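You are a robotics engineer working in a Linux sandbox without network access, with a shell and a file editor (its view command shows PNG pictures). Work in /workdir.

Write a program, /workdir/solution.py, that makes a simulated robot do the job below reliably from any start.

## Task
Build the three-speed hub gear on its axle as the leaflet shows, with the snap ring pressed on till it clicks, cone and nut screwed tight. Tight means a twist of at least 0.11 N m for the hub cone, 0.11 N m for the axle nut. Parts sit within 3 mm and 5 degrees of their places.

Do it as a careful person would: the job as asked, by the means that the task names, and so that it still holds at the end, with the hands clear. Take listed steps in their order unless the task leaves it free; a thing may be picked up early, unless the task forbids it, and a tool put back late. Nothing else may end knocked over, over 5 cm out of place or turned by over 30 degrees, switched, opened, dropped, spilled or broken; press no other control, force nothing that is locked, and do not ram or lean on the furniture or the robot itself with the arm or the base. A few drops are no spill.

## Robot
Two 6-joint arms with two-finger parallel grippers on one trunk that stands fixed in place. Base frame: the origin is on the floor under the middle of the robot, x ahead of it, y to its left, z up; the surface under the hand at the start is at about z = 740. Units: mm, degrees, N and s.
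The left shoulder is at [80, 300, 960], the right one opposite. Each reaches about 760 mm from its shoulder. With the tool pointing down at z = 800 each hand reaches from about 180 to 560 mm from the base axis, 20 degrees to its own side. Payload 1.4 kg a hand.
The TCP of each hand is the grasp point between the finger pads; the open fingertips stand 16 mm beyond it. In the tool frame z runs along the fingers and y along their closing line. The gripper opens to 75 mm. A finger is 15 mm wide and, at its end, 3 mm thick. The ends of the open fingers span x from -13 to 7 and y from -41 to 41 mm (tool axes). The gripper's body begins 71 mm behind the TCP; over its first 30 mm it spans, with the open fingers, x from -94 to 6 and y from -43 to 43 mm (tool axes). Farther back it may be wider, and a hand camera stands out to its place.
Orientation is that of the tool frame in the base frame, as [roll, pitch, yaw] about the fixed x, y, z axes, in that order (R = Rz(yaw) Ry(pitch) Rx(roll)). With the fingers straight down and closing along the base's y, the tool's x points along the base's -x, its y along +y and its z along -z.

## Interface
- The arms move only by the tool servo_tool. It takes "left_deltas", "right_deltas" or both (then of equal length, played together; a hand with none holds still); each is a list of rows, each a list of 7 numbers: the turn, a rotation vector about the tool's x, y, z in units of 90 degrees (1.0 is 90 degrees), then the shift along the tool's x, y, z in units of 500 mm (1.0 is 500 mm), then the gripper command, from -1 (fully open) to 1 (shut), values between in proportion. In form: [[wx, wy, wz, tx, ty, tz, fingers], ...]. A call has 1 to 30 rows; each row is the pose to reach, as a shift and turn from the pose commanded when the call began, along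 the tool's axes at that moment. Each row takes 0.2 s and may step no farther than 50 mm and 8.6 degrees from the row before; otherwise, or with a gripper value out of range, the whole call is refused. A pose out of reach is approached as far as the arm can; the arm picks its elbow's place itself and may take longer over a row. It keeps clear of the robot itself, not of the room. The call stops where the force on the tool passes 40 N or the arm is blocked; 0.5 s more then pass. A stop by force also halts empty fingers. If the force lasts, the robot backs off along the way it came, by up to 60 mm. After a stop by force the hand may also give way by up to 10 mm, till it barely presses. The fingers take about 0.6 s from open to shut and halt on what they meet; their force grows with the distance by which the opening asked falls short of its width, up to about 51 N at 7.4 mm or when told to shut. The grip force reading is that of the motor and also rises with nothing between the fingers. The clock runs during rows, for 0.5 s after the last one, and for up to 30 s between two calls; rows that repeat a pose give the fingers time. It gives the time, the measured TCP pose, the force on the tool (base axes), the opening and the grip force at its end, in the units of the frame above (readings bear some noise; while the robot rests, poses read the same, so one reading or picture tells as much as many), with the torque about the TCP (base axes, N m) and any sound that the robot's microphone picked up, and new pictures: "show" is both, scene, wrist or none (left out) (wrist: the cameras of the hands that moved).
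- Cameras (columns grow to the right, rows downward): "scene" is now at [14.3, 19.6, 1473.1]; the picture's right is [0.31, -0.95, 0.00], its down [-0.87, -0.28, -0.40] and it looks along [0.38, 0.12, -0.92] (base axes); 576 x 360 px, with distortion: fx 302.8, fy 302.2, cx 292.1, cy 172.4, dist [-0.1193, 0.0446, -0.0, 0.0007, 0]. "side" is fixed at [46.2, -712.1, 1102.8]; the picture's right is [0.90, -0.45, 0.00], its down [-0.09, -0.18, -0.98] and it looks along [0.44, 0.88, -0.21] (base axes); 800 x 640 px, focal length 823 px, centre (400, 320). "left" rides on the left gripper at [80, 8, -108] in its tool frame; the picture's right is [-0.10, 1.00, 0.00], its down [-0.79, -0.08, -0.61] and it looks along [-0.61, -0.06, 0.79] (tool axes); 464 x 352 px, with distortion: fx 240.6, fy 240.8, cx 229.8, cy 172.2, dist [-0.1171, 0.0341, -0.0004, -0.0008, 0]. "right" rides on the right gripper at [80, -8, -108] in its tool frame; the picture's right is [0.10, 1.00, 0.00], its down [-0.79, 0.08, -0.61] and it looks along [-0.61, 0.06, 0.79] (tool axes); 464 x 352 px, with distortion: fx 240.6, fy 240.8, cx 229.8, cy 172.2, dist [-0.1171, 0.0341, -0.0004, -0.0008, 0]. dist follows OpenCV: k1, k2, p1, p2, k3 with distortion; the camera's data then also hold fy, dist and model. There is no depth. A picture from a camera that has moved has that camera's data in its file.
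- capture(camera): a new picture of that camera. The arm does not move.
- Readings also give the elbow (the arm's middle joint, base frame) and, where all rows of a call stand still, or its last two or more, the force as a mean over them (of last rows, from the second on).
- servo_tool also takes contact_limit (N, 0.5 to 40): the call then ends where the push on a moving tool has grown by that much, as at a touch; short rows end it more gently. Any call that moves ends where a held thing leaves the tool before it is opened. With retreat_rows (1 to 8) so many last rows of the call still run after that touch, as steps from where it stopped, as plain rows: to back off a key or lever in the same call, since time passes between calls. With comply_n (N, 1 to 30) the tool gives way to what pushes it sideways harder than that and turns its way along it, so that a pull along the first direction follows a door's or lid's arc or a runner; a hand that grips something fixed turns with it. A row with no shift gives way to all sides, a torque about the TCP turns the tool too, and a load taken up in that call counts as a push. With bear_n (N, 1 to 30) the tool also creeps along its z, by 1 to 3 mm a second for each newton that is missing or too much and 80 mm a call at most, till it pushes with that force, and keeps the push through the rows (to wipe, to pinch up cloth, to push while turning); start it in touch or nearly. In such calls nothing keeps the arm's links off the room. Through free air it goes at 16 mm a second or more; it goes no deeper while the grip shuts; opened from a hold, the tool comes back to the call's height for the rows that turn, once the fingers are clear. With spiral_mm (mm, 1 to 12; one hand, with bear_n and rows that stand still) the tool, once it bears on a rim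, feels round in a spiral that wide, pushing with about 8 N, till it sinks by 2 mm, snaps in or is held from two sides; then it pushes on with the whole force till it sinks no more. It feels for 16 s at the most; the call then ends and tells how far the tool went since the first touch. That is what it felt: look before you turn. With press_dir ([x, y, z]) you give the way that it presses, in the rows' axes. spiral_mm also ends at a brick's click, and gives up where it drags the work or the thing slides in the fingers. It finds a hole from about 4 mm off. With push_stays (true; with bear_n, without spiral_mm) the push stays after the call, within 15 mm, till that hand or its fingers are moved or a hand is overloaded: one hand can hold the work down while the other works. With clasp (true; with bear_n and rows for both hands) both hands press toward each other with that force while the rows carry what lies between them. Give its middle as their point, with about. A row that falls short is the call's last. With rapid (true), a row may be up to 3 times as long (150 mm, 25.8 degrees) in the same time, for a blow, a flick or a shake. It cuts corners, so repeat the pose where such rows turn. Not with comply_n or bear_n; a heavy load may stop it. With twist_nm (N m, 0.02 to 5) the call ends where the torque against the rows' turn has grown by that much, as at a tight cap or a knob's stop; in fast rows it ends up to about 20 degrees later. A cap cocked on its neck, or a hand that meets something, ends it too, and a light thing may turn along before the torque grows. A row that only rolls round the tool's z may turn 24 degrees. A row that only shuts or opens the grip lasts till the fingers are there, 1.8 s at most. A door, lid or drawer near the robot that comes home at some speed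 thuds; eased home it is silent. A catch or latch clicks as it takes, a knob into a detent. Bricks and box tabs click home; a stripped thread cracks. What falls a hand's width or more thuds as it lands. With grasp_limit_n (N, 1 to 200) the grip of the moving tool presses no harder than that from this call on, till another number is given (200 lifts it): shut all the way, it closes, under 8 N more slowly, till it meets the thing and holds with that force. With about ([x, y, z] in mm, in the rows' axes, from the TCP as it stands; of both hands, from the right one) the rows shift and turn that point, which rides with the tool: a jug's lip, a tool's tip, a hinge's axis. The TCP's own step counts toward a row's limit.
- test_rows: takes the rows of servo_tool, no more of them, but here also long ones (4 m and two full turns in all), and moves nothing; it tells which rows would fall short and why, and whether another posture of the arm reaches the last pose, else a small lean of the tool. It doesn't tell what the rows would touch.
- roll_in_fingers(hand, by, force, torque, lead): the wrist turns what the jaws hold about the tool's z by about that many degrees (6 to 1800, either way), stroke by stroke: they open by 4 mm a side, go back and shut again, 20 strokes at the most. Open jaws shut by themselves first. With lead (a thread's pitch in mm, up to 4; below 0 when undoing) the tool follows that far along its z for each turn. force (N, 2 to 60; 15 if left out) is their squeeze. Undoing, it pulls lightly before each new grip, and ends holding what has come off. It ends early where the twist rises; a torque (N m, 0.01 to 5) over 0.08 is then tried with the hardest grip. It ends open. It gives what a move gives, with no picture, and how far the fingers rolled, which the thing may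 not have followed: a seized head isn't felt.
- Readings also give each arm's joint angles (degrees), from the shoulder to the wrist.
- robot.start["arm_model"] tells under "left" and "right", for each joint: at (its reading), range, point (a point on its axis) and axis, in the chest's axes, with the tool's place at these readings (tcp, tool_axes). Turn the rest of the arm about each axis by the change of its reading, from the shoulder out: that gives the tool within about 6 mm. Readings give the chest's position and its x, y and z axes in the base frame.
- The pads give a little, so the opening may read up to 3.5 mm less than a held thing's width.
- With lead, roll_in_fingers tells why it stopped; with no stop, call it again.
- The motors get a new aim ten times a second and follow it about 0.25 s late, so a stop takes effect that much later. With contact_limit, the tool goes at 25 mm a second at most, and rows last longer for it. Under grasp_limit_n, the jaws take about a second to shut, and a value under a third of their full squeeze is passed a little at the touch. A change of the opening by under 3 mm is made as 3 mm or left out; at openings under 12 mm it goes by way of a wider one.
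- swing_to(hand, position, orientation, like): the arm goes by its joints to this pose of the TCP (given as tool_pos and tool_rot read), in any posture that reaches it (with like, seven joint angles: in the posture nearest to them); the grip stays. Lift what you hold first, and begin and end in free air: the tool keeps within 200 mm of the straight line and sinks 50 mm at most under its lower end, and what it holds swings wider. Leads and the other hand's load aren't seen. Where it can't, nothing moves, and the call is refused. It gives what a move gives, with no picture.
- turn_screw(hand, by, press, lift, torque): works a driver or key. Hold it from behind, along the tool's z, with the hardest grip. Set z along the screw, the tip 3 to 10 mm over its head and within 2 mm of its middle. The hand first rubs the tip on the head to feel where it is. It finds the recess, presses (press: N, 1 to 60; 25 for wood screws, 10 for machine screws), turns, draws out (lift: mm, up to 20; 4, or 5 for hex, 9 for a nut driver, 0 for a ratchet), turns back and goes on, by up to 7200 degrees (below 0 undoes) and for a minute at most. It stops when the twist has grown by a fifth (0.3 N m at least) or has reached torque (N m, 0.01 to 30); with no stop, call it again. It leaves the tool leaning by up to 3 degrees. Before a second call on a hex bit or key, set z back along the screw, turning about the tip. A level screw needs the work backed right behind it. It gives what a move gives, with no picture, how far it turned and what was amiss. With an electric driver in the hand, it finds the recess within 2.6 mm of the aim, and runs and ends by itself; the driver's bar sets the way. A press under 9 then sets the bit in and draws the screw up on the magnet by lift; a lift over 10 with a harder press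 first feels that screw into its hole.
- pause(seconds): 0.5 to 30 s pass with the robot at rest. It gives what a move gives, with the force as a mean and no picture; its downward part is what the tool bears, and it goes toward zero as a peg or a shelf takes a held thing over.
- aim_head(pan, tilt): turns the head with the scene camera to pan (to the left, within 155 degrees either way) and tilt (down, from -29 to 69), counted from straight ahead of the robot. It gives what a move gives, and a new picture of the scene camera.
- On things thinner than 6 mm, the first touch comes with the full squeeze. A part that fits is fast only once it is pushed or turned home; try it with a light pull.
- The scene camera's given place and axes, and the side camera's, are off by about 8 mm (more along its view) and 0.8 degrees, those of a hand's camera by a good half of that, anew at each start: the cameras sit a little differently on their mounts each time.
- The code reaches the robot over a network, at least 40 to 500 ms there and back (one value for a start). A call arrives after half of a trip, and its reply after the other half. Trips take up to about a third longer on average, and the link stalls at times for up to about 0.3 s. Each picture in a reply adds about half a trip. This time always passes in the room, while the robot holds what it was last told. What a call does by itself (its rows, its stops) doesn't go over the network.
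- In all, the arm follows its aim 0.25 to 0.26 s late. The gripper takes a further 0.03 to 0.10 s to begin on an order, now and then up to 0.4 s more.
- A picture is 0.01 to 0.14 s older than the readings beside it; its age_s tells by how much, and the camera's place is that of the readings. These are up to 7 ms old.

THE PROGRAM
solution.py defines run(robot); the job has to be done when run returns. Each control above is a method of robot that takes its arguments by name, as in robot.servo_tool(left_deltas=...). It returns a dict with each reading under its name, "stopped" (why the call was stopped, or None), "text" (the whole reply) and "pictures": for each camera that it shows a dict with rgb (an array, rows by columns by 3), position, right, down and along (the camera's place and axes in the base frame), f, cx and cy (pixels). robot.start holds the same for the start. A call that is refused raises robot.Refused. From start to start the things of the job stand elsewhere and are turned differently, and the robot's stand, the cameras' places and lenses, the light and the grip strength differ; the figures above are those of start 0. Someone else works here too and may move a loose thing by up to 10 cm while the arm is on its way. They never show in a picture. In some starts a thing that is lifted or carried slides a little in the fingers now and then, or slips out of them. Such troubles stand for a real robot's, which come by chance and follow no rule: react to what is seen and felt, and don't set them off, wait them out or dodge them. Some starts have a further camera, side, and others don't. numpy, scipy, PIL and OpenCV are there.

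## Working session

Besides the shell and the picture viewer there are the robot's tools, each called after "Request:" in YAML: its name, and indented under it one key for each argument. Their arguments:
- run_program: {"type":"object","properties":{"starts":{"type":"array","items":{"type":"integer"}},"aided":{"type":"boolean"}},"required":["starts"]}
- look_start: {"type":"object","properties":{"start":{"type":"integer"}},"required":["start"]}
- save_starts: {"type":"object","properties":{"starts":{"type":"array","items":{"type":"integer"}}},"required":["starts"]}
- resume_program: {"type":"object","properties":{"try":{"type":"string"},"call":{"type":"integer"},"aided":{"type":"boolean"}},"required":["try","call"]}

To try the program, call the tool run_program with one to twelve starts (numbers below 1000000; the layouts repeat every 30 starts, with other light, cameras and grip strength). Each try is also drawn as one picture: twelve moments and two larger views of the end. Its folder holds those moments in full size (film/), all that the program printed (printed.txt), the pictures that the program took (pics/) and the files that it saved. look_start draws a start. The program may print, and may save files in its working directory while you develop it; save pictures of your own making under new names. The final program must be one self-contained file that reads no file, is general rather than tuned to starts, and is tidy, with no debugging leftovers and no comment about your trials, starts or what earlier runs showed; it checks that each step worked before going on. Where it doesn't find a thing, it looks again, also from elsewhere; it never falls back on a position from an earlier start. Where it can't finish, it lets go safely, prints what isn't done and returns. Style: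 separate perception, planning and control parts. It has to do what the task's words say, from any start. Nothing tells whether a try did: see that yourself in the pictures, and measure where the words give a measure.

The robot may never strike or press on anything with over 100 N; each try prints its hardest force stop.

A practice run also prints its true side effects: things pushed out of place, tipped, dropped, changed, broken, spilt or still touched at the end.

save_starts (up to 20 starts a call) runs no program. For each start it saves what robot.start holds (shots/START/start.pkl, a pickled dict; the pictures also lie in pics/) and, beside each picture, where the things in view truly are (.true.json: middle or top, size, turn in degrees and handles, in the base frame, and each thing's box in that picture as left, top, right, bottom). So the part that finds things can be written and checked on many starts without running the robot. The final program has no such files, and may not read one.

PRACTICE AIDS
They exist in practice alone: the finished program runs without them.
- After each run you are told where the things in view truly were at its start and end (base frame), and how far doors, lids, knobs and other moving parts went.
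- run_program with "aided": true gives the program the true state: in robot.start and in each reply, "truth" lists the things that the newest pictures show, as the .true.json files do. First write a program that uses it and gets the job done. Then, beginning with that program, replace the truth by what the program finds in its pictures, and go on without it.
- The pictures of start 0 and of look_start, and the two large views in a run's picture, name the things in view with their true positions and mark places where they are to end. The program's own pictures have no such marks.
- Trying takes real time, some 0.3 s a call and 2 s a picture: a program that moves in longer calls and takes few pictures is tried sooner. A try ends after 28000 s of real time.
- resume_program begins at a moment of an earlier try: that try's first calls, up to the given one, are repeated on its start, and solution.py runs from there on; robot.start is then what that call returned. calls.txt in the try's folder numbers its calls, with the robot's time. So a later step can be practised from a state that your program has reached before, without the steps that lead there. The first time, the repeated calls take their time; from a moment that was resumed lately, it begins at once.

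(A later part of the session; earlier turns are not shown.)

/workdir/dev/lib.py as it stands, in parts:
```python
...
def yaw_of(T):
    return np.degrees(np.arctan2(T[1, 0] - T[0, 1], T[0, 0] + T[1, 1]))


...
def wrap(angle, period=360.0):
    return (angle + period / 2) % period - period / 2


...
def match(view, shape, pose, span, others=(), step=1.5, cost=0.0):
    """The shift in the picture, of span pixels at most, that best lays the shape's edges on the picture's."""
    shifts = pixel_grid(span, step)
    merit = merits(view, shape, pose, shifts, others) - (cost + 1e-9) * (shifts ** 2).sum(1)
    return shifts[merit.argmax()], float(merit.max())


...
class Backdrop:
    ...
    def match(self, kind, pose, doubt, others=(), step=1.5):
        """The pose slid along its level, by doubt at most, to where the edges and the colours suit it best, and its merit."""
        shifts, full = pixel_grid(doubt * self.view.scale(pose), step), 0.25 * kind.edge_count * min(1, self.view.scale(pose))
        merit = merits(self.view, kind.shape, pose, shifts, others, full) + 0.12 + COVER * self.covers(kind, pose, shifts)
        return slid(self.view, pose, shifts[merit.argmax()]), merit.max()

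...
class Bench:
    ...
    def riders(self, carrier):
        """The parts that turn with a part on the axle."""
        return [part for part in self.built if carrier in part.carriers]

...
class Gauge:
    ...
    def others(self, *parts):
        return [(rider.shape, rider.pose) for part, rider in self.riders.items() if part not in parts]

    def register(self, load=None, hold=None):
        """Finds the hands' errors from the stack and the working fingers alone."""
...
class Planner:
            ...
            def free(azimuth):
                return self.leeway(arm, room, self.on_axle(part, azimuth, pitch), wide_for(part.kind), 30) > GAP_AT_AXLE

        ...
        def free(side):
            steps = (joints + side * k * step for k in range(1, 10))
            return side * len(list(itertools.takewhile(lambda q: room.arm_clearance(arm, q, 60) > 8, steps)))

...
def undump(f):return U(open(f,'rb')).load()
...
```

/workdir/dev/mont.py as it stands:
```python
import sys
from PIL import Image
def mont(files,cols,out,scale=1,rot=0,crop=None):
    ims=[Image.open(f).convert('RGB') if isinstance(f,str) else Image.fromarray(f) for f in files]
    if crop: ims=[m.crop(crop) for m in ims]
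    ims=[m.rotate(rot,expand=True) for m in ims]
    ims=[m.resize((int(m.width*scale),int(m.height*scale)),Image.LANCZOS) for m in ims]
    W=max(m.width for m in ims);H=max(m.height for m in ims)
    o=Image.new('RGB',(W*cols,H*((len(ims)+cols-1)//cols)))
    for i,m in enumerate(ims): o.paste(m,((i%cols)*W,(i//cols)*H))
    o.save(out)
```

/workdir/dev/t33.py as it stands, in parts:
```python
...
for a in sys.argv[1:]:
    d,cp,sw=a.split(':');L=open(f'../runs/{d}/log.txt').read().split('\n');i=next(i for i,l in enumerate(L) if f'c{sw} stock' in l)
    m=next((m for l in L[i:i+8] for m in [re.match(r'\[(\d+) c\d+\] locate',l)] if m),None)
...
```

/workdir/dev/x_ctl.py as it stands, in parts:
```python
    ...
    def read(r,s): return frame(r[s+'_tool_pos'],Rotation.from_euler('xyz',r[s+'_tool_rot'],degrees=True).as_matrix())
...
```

```bash
cd /workdir; awk '/way sprocket (left|right)/{n++} n>=1' runs/070_start230/log.txt | grep -v -E "down|lined" | cut -c1-165 | sed -n 1,75p; cut -c1-200 /tmp/a.txt /tmp/b.txt | grep -E "FAIL|LOOP|Error"; wc -l /tmp/a.txt /tmp/b.txt
```

```text
   c1158 way sprocket left 23.0 -28.9 27.1
[114 c1170] locate sprocket 0.8 [ -12.7 -236.7   19.8] tilt [-0.2  0.1] yaw 0.9 0.0
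   c1170 closing in [ 4.3  0.2 43.7]
[115 c1176] locate sprocket 0.81 [ -14.5 -238.    19.4] tilt [-0.1  0.1] yaw 0.7 0.0
   c1176 closing in [-1.3  1.4 16.1]
[116 c1179] locate sprocket 0.81 [ -14.5 -238.    19.6] tilt [-0.1  0.1] yaw 0.8 0.0
   c1179 closing in [ 0.6 -0.1  0.9]
   c1180 gripped 56.2 58 58
[117 c1191] gauge sprocket 0.6 [ -3.1  -0.2 159.4] tilt [-0.  -0.4] yaw 80.0 | [0.71 0.78 0.73 0.6 ] 0.93 [ 4.7 -0.  13.9] [ -0.2  -0.2  91.  -30.1]
   c1191 hold [ 4.7 -0.  13.9] [ 3.3  0.  15.5]
checkpoint over16_1191 call 1191 t 1507
[118 c1195] gauge sprocket 0.57 [ -1.6   1.  121.8] tilt [ 0.4 -0.2] yaw 90.1 | [0.7  0.77 0.63 0.57] 0.88 [ 4.5  0.  14.2] [ -0.3  -0.4  91.1 -30.1]
   c1199 ENTER sprocket 117.8 [ 0.1  0.1 -1. ] [2.3, -1.8, 3.3]
[119 c1203] gauge sprocket 0.55 [ -2.7   0.4 122.8] tilt [ 0.8 -0.3] yaw 89.7 | [0.72 0.76 0.61 0.55] 0.87 [ 4.5  0.  14.2] [ -0.3  -0.4  91.  -30.1]
   c1208 ENTER sprocket 117.8 [ 0.1  0.4 -1.2] [1.5, -0.6, 2.8]
[120 c1212] gauge sprocket 0.53 [ -3.3   0.4 121.9] tilt [ 0.6 -0.2] yaw 89.9 | [0.7  0.77 0.62 0.53] 0.9 [ 4.5  0.  14.2] [ -0.3  -0.4  90.9 -30.1]
   c1215 ENTER sprocket 117.8 [-0.5 -0.4 -0.4] [2.2, -1.9, 2.5]
[121 c1219] gauge sprocket 0.52 [ -1.9  -0.2 122. ] tilt [0.4 0. ] yaw 89.7 | [0.7  0.77 0.63 0.52] 0.9 [ 4.6  0.  14. ] [ -0.3  -0.5  91.  -30.1]
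   c1222 ENTER sprocket 117.8 [ 0.3  0.4 -1.2] [1.7, -1.7, 3.0]
[122 c1225] gauge sprocket 0.58 [  0.2  -0.5 117. ] tilt [ 0.  -0.2] yaw 89.7 | [0.68 0.78 0.63 0.58] 0.93 [ 4.4 -0.  14.3] [ -0.3  -0.5  91.  -27.8]
[123 c1229] gauge sprocket 0.57 [ -2.6  -0.8 124. ] tilt [0.6 0.3] yaw 95.1 | [0.7  0.75 0.67 0.57] 0.9 [ 4.6  0.  14.1] [ -0.3  -0.6  90.9 -27.8]
   c1232 ENTER sprocket 117.8 [ 1.1  0.9 -0.8] [1.8, -2.1, 3.6]
[124 c1236] gauge sprocket 0.56 [ -1.4  -1.9 122.5] tilt [0.6 0.2] yaw 89.4 | [0.69 0.78 0.65 0.56] 0.92 [ 4.5  0.  14.1] [ -0.3  -0.4  90.9 -27.8]
   c1241 ENTER sprocket 117.8 [-0.2 -0.1 -1.2] [2.5, -2.5, 2.7]
[125 c1244] gauge sprocket 0.6 [  0.1  -0.3 117. ] tilt [-0.4 -0.1] yaw 89.4 | [0.68 0.77 0.6  0.6 ] 0.91 [ 4.4 -0.  14.2] [ -0.2  -0.4  90.8 -28.9]
[126 c1248] gauge sprocket 0.58 [ -1.7   0.8 122.7] tilt [ 0.3 -0.3] yaw 91.3 | [0.68 0.76 0.63 0.58] 0.88 [ 4.5 -0.  14.2] [ -0.1  -0.4  90.7 -28.9]
   c1251 ENTER sprocket 117.8 [ 0.3  0.3 -0.6] [3.2, -1.4, 2.6]
[127 c1255] gauge sprocket 0.56 [ -3.   -0.5 122.7] tilt [0.7 0.4] yaw 91.3 | [0.69 0.76 0.65 0.56] 0.86 [ 4.6  0.  14. ] [ -0.2  -0.4  90.8 -28.9]
   c1259 ENTER sprocket 117.8 [-0.3  0.3 -1.1] [3.7, -1.3, 2.6]
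[128 c1263] gauge sprocket 0.59 [ -2.4   0.4 123. ] tilt [ 0.6 -0.4] yaw 97.6 | [0.67 0.74 0.68 0.59] 0.87 [ 4.5 -0.  14. ] [ -0.2  -0.6  90.8 -28.9]
   c1266 ENTER sprocket 117.8 [ 0.9  0.8 -1.3] [2.4, -2.3, 2.7]
[129 c1269] gauge sprocket 0.62 [  0.3  -0.3 116.9] tilt [-0.2 -0.2] yaw 96.8 | [0.67 0.73 0.56 0.62] 0.9 [ 4.5 -0.  14.1] [ -0.1  -0.5  90.8 -28.9]
[130 c1273] gauge sprocket 0.55 [ -2.6  -1.3 122.2] tilt [ 0.5 -0. ] yaw 84.9 | [0.69 0.77 0.62 0.55] 0.87 [ 4.6 -0.  13.9] [ -0.2  -0.4  90.8 -28.9]
   c1276 ENTER sprocket 117.8 [-0.1  0.4 -1.2] [-0.8, 0.3, 1.7]
[131 c1279] gauge sprocket 0.62 [ -0.1  -0.1 117.2] tilt [-0.1  0.3] yaw 85.1 | [0.67 0.75 0.64 0.62] 0.86 [ 4.5 -0.  14. ] [ -0.4  -0.2  90.8 -28.9]
[132 c1283] gauge sprocket 0.6 [ -2.5   2.8 123.7] tilt [0.6 0.2] yaw 91.1 | [0.68 0.76 0.66 0.6 ] 0.89 [ 4.5 -0.  14.1] [ -0.3  -0.5  90.8 -29. ]
   c1288 ENTER sprocket 117.8 [ 0.7  0.6 -1. ] [2.5, -1.9, 2.9]
[133 c1292] gauge sprocket 0.59 [ -1.8  -1.2 122.9] tilt [ 0.7 -0.1] yaw 91.2 | [0.67 0.77 0.65 0.59] 0.9 [ 4.6  0.  13.9] [ -0.1  -0.6  90.8 -29. ]
   c1295 ENTER sprocket 117.8 [ 0.1  0.4 -0.9] [1.5, -1.6, 3.6]
[134 c1299] gauge sprocket 0.55 [ -2.5  -0.3 121.7] tilt [0.9 0.2] yaw 92.8 | [0.66 0.75 0.65 0.55] 0.87 [ 4.6 -0.  13.8] [ -0.1  -0.6  90.8 -29. ]
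   c1302 ENTER sprocket 117.8 [ 0.7  0.6 -0.2] [1.3, -2.3, 3.7]
[135 c1306] gauge sprocket 0.59 [ -1.8  -0.4 123.7] tilt [0.3 0. ] yaw 89.1 | [0.67 0.76 0.66 0.59] 0.87 [ 4.6  0.  13.7] [ -0.1  -0.5  90.8 -29. ]
   c1312 ENTER sprocket 117.8 [-0.6  0.1 -1.3] [3.3, -2.0, 1.6]
[136 c1315] gauge sprocket 0.61 [  0.2  -0.3 117.1] tilt [-0.4 -0. ] yaw 88.9 | [0.67 0.74 0.59 0.61] 0.91 [ 4.5  0.  13.9] [ -0.2  -0.5  90.8 -29. ]
[137 c1319] gauge sprocket 0.57 [ -1.7   1.  121.9] tilt [0.3 0.3] yaw 100.0 | [0.66 0.74 0.66 0.57] 0.91 [ 4.6 -0.  13.8] [ -0.2  -0.5  90.8 -29. ]
   c1324 ENTER sprocket 117.8 [ 0.5  0.5 -0.9] [2.3, -1.9, 2.9]
[138 c1328] gauge sprocket 0.47 [ -2.3  -2.1 121.6] tilt [-3.   0.1] yaw 82.8 | [0.68 0.75 0.65 0.47] 0.88 [ 5.4  0.2 14. ] [ -0.3  -0.2  90.8 -29. ]
   c1331 ENTER sprocket 117.8 [ 0.4  0.6 -1.8] [2.5, -1.7, 0.4]
[139 c1334] gauge sprocket 0.57 [  0.7  -0.  116.4] tilt [8.9 0.2] yaw 81.6 | [0.7  0.75 0.6  0.57] 0.95 [ 4.7 -0.1 13.1] [ -0.5  -0.5  90.7 -29. ]
   c1334 SETBACK the sprocket does not go in
checkpoint setback1334 call 1334 t 2036
checkpoint recovered1336 call 1336 t 2049
[140 c1346] gauge sprocket 0.6 [ -0.    0.6 156.2] tilt [ 0.1 -0.2] yaw 90.8 | [0.7  0.78 0.68 0.6 ] 0.89 [ 4.5 -0.1 13.5] [-0.1 -0.6 90.8 19.5]
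   c1346 hold [ 4.5 -0.1 13.5] [ 3.4  0.  15.7]
checkpoint over16_1346 call 1346 t 2060
  SHORT 1347 left hand out of reach, approached as far as the arm can row 10 (row 10: the arm would meet the other arm; short by 3.0 mm and 5.0 degrees)
  TEXT 1347 left hand out of reach, approached as far as the arm can: row 10 (row 10: the arm would meet the other arm; short by 3.0 mm and 5.0 degrees)
   c1348 SETBACK the left arm stopped: out of reach
checkpoint setback1348 call 1348 t 2063
   c1350 aside 34.4 [-0.6 -0.  -0.8]
checkpoint recovered1362 call 1362 t 2078
   c1362 way sprocket left 20.0 27.4 -6.0
[141 c1372] locate sprocket 0.8 [ 29.1 144.3  -0.3] tilt [0.1 0. ] yaw 72.6 0.05
   c1372 closing in [-4.7  4.5 44.1]
[142 c1376] locate sprocket 0.8 [ 29.1 144.2  -0.2] tilt [-0.  0.] yaw 72.6 0.05
   c1376 closing in [ 0.7  0.2 15.7]
[143 c1379] locate sprocket 0.79 [ 28.9 144.3  -0.3] tilt [-0. -0.] yaw 72.6 0.05
   c1379 closing in [ 1.1 -0.2  0.4]
   c1380 gripped 56.2 58 58
  SHORT 1383 stopped stopped in row 12 (left hand): the held thing left the tool; the commanded pose is now the measured one
  TEXT 1383 heard: thud
   c1383 SETBACK the left arm stopped: stopped in row 12 (left hand): the held thing left the tool; the commanded pose is now the measured one
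checkpoint setback1383 call 1383 t 2093
   c1466 stock sprocket 0.1 [488.3 269.2 742.5] 0.0 7.0
checkpoint recovered1466 call 1466 t 2161
 0 /tmp/a.txt
 1 /tmp/b.txt
 1 total
```

```bash
cd /workdir; grep -n -E "sprocket driver" runs/070_start230/log.txt | cut -c1-165; awk '/c1466 stock/{n++} n>=1' runs/070_start230/log.txt | grep -v -E "down|lined" | cut -c1-165 | sed -n 1,24p; grep -n -B2 -A32 "^def by_marks" src/47_finding.py src/40_vision.py src/42_colour.py | cut -d- -f3- | cut -c1-190; cat src/34_parts.py | sed -n 1,113p | grep -n -i -A12 "driver" | cut -c1-190 | head -70
```

```text
13:   c150 stock sprocket driver 0.1 [631.3  29.6 753. ] 0.0 0.0
339:   c1000 way sprocket driver right 42.0 -6.1 0.8
341:[103 c1012] locate sprocket driver 0.24 [177.3 -91.6  -0.1] tilt [ 0.  -0.1] yaw 0.0 0.0
342:   c1012 SETBACK the sprocket driver is not where it was
344:   c1095 stock sprocket driver 0.2 [706.1 481.6 753. ] 0.0 0.0
346:   c1095 way sprocket driver left 46.0 -3.8 3.0
347:[104 c1105] locate sprocket driver 0.64 [244.3 351.5   0.3] tilt [-0.1 -0.1] yaw -0.0 0.0
349:[105 c1110] locate sprocket driver 0.52 [244.8 350.1  -1.3] tilt [-0.1 -0.1] yaw -0.0 0.0
351:[106 c1113] locate sprocket driver 0.59 [245.5 349.2  -1.5] tilt [-0.1  0.1] yaw -0.2 0.0
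353:[107 c1116] locate sprocket driver 0.48 [245.7 348.3  -1.2] tilt [0.2 0.2] yaw -0.7 0.0
355:[108 c1119] locate sprocket driver 0.47 [245.1 348.3  -2.5] tilt [0.8 0.3] yaw -1.8 0.0
358:[109 c1132] gauge sprocket driver 0.59 [ -6.9   2.  153.6] tilt [ 1.1 -0.7] yaw -40.0 | [0.74 0.76 0.77 0.59] 0.88 [19.7 -0.2 26.4] [ -0.8  -0.2  81.1 -24. ]
366:   c1138 ENTER sprocket driver 146.7 [-2.  -0.7 -4.1] [-0.2, 0.0, 0.8]
367:[110 c1141] gauge sprocket driver 0.59 [ -3.    0.5 142.1] tilt [-0.3 -0.3] yaw -40.1 | [0.73 0.78 0.81 0.59] 0.92 [19.7 -0.1 26.4] [ -0.9  -0.1  81.2 -24. ]
368:[111 c1145] gauge sprocket driver 0.59 [ -0.4   0.  108.2] tilt [-1.  -0.6] yaw -39.8 | [0.73 0.79 0.83 0.59] 0.83 [19.5 -0.1 26.4] [ -0.9  -0.   81.4 -24. ]
370:   c1147 ENTER sprocket driver 102 [ 0.4  0.2 -2.2] [-0.4, -0.3, 0.6]
371:[112 c1150] gauge sprocket driver 0.61 [-0.7  0.3 99.9] tilt [-0.1 -0.7] yaw -39.8 | [0.75 0.75 0.76 0.61] 0.81 [19.7  0.2 26.4] [ -0.9  -0.1  81.4 -24. ]
372:   c1151 SEAT sprocket driver [ 1.7 -0.   0.4] [-1.6, 0.6, 4.3]
373:[113 c1157] gauge sprocket driver 0.63 [ 0.2  0.2 91.2] tilt [-0.3 -0.2] yaw -39.8 | [0.71 0.78 0.63] 0.84 
   c1466 stock sprocket 0.1 [488.3 269.2 742.5] 0.0 7.0
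checkpoint recovered1466 call 1466 t 2161
   c1466 way sprocket left 20.0 -9.6 21.8
   c1476 nearby 0.8 0.8 432.6 0.1
[144 c1476] locate sprocket 0.81 [ 29.2 136.6  -0.2] tilt [ 0.1 -0. ] yaw 3.6 0.04
   c1476 way sprocket left 20.0 15.0 -15.3
   c1486 nearby 0.8 0.8 455.7 0.0
[145 c1486] locate sprocket 0.8 [ 29.5 136.9   0.2] tilt [ 0.1 -0. ] yaw -51.9 0.04
   c1486 closing in [-2.8  1.1 43. ]
[146 c1491] locate sprocket 0.8 [ 29.2 136.7  -0.3] tilt [0.1 0.1] yaw -51.9 0.04
   c1491 closing in [ 0.4 -0.3 16.2]
[147 c1494] locate sprocket 0.8 [ 29.3 136.3  -0.5] tilt [-0.   0.2] yaw -52.0 0.04
   c1494 closing in [ 0.3 -0.8  0.2]
   c1495 gripped 56.2 58 58
[148 c1506] gauge sprocket 0.74 [ -1.7   1.5 157. ] tilt [-0.1  0.8] yaw -100.9 | [0.64 0.71 0.7  0.74] 0.85 [ 5.  -0.  17.2] [-0.6 -0.4 90.9 24.8]
   c1506 hold [ 5.  -0.  17.2] [ 3.   0.  15.6]
checkpoint over16_1506 call 1506 t 2197
[149 c1510] gauge sprocket 0.74 [ -0.1   0.6 123. ] tilt [-0.1 -0.2] yaw -95.2 | [0.67 0.72 0.69 0.74] 0.82 [ 5.   0.  17.3] [-0.8 -0.2 90.9 24.3]
   c1515 ENTER sprocket 117.8 [ 1.1 -0.2 -2.6] [1.5, -0.6, 0.0]
[150 c1518] gauge sprocket 0.73 [ -0.4  -1.1 116.5] tilt [ 7.  -4.7] yaw -95.5 | [0.68 0.72 0.67 0.73] 0.83 [ 5.2  0.  16.5] [-0.8 -0.2 91.  12.5]
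[151 c1522] gauge sprocket 0.75 [ -2.4  -0.1 124. ] tilt [ 6.4 -6.3] yaw -107.4 | [0.65 0.73 0.72 0.75] 0.78 [ 5.  -0.  16.8] [-0.5 -0.2 90.9 13.9]
   c1527 ENTER sprocket 117.8 [-1.4  0.6 -3.7] [-3.5, 1.6, -0.9]
[152 c1530] gauge sprocket 0.77 [ -1.5   0.3 113.9] tilt [ 0.3 -0.5] yaw -106.0 | [0.65 0.72 0.64 0.77] 0.66 [ 4.8 -0.1 17.1] [-1.  -0.2 91.1 13.8]
   c1532 SEAT sprocket [0.1 0.2 0.3] [0.3, -0.1, 1.6]


src/40_vision.py:253:def by_marks(kind, pose, views, others=(), span=180, marks=None):
    """The pose turned about its axis, by span at most, so that its marks lie on places darker than both their sides."""
    rings, width, phase, period = marks or kind.marks
    bearings, outward = wrap(np.arange(360)), np.c_[ngon(1, 360, phase), np.zeros(360)]
    windows = [np.abs(bearings) < width / 2] + [np.abs(bearings - side * (width / 2 + 4.5)) < 3.6 for side in (1, -1)]
    contrast, weight = np.zeros(360), np.zeros(360)
    for view, (radius, height) in itertools.product(views, rings):
        eye, points = apply(inv(pose), view.pose[:3, 3]), apply(pose, radius * outward + height * UP)
        facing = unit(eye - height * UP)[2] > 0.22 if height > kind.height - 1.5 else outward @ direction(heading(eye)) > 0.35
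        pixels = view.project(points)
        seen = facing & view.inside(pixels) & view.sees(points + 0.5 * UP, others)
        light = np.log(sample(view.image, pixels[None])[0].sum(1) + 30)
        shares = np.array([circular(seen, window) for window in windows])
        inside, *sides = np.array([circular(light * seen, window) for window in windows]) / (shares + 1e-6)
        trust = (shares.min(0) > 0.75) / norm(eye)
        contrast += trust * (np.minimum(*sides) - inside)
        weight += trust
    merit = contrast.reshape(-1, period).sum(0) / (weight.reshape(-1, period).sum(0) + 1e-3 * len(rings))
    turns = wrap(np.arange(period), period)
    best = np.argmax(np.where(np.abs(turns) <= span, merit - 0.002 * np.abs(turns) * (span < 180), -9))
    if merit[best] < 0.04:
        return pose
    offsets = wrap(turns - turns[best], period)
    top = np.maximum(merit - 0.7 * merit[best], 0) * (np.abs(offsets) < 8)
    return pose @ upright((0, 0, 0), turns[best] + offsets @ top / top.sum())


def circular(values, window):
    """The mean of values round a circle under a window, for each turn of the window."""
    return np.fft.irfft(np.fft.rfft(values) * np.fft.rfft(window / window.sum()))


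def slid(view, pose, shift, point=(0, 0, 0)):
47:def driver_shape():
48-    return (Shape().cylinder(13.8, 0, 9.7).cylinder(21.5, 9.7, 13.3).cylinder(17.55, 13.3, 26, rims=(True, False))
49-            .circle(17.55, 27.5).circle(12.4, 27.5).circle(5.1, 0))
50-
51-
52-def cone_shape():
53-    return (Shape(1).cylinder(10.1, 0, 2.2, rims=(False, False)).cylinder(12.3, 2.2, 13.7)
54-            .circle(4.5, 13.7).circle(11.1, 0.9).circle(5.1, 0))
55-
56-
57-Marks = collections.namedtuple("Marks", "rings width phase period")
58-Marks.__doc__ = "Holes, grooves or lugs: circles (radius and height) that run through them, and their width, bearing and spacing in degrees."
59-LUGS = Marks([(16.6, 4), (17.1, 4)], 10, 0, 120)
--
84:DRIVER = Kind("sprocket driver", driver_shape(), 120, SILVER, Marks([(17.3, height) for height in (15.5, 18, 20.5, 23, 25)], 14, 0, 120))
85-SPROCKET = Kind("sprocket", sprocket_shape(), 360 / 13, DARK)
86-SNAP_RING = Kind("snap ring", Shape().cylinder(21.95, 0.5, 4.5).circle(SNAP_BORE, 4.5), 0, BLUE)
87-RACE = Kind("ball race", Shape(1).cylinder(11.8, 0.5, 4).circle(5.6, 4), 0, BRASS)
88-CONE = Kind("hub cone", cone_shape(), 0, DARK)
89-NUT = Kind("axle nut", Shape(1).prism(ngon(9.85, 6), 0, 8.6).circle(5.2, 8.6), 60, SILVER)
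90-
91-PARTS_LIST = collections.Counter({CAGE: 1, PIN: 3, PINION: 3, PLATE: 1, CLUTCH: 1, GEAR_RING: 1, SPRING: 1, PAWL: 2,
92:                                  BALL_RING: 1, DRIVER: 1, SPROCKET: 1, SNAP_RING: 1, RACE: 1, CONE: 1, NUT: 1})
93-TOPPLED = {PIN: [90], PINION: [90], SPRING: [90], PAWL: [90], NUT: [90], CAGE: [180], CLUTCH: [100, 180],
94:           GEAR_RING: [90, 180], BALL_RING: [90], DRIVER: [52, 107, 180], CONE: [90, 180]}
95-UNSTEADY, REVERSIBLE = (PIN, PINION, SPRING, PAWL), (PIN, PINION, SPRING, NUT)
96-BORES = {kind: Shape().cylinder(radius, 2, 3) for kind, radius in ((PLATE, 4), (SPROCKET, 15.5), (SNAP_RING, 17), (RACE, 4.5))}
97-ON_TRAY = [(PIN, upright((-62, 95, 10))), (PIN, upright((-62, 55, 10))), (PIN, upright((-62, 15, 10))),
98-           (PLATE, upright((-5, 80.2, 20), 40)), (SPROCKET, upright((15.2, -5.2, 20), 10)),
99-           (SNAP_RING, upright((45.2, -88.5, 20))), (RACE, upright((-17.3, -85.8, 20)))]
100-TRAY = Shape(2.5).prism(rectangle(164, 240.4), 0, 10).prism(rectangle(28, 230.6, (-62, 0)), 10, 16)
101-for (kind, pose), radius in zip(ON_TRAY[3:], (11, 20, 19, 8)):
102-    TRAY.cylinder(radius, 10, 20, pose[:2, 3], rims=(False, False), flanks=False)
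103-TRAY_FITTINGS = Shape().cylinder(6, 10, 22, (55, 80)).solid(box((-66, -58), (-88, -24), (15, 16)))
104-
105-
106-def loaded_tray(contents=ON_TRAY, spacing=2.5):
```

```bash
cd /workdir/dev; cat > t40.py <<'E'
from dv import *
import lib,inspect
src=inspect.getsource(by_marks).replace('def by_marks','def bm').replace('    turns = wrap(np.arange(period), period)','    return merit,weight.reshape(-1,period).sum(0)\n    turns=0')
exec(src,lib.__dict__)
import glob,re
for d in sys.argv[1:]:
    L=open(f'../runs/{d}/log.txt').read().splitlines()
    ns=[int(re.match(r'\[(\d+)',l)[1]) for l,m in zip(L,L[1:]) if ' gauge sprocket 0' in l and ' hold ' in m]
    for n in ns:
        g,a=undump(f'../runs/{d}/g{n:03d}.pkl');g.register(*a[:2]);car=g.free[0];pose=g.riders[car].pose
        m,w=lib.bm(car.kind,pose,g.views,g.others(car))
        pk=[(int(wrap(i,120)),round(m[i],2),round(w[i]*1e3)) for i in range(120) if m[i]>0.02 and m[i]==max(m[(i+k)%120] for k in range(-6,7))]
        print(d,n,round(yaw_of(pose)),sorted(pk,key=lambda x:-x[1])[:4])
E
./py t40.py 070_start{230,211,212,214,215,216,223,226} 068_start{190,202,206,208,180} | sed 's/np.float64//g';  cut -c1-200 /tmp/a.txt /tmp/b.txt
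```

```text
070_start230 117 -40 [(10, (0.04), 52)]
070_start230 140 -29 [(48, (0.1), 58)]
070_start230 148 20 [(4, (0.05), 60)]
070_start211 114 45 [(2, (0.25), 53)]
070_start212 142 -77 [(2, (0.2), 18)]
070_start214 128 26 [(3, (0.19), 52)]
070_start215 126 57 [(-6, (0.1), 41)]
070_start216 127 64 [(-8, (0.1), 39)]
070_start223 125 17 [(1, (0.14), 51)]
070_start226 122 -53 [(-8, (0.18), 54)]
068_start190 121 -77 [(3, (0.19), 53)]
068_start202 120 -30 [(-2, (0.07), 53)]
068_start206 143 24 [(0, (0.13), 50)]
068_start208 130 8 [(27, (0.14), 52)]
068_start180 136 24 [(18, (0.22), 39)]
068_180 0 [459.  75.] d:pawl(30) d:pawl(-34) 44
070_211 1 [443.  78.]  19
070_225 15 [510.  77.] d:nut(45) 18
070_226 16 [443. -28.] d:pawl(20) 20
066_17 17 [452.  91.]  17
```

```bash
cd /workdir; pgrep -af t36.py; grep -c . /tmp/a.txt /tmp/b.txt; grep -hE "FAIL|LOOP" /tmp/a.txt /tmp/b.txt | head -20; df -h . | tail -1; wc -l src/*
```

```text
/tmp/a.txt:15
/tmp/b.txt:15
/dev/vda        252G   51G   31G  63% /
    14 src/00_head.py
   122 src/10_geometry.py
    83 src/20_kinematics.py
   125 src/30_shapes.py
    57 src/32_models.py
   113 src/34_parts.py
    58 src/36_leaflet.py
   290 src/40_vision.py
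    46 src/42_colour.py
   129 src/45_calibration.py
   132 src/47_finding.py
   397 src/48_survey.py
   226 src/49_gauging.py
   428 src/50_planning.py
   200 src/60_arm.py
   543 src/70_handling.py
   102 src/80_job.py
  3065 total
```

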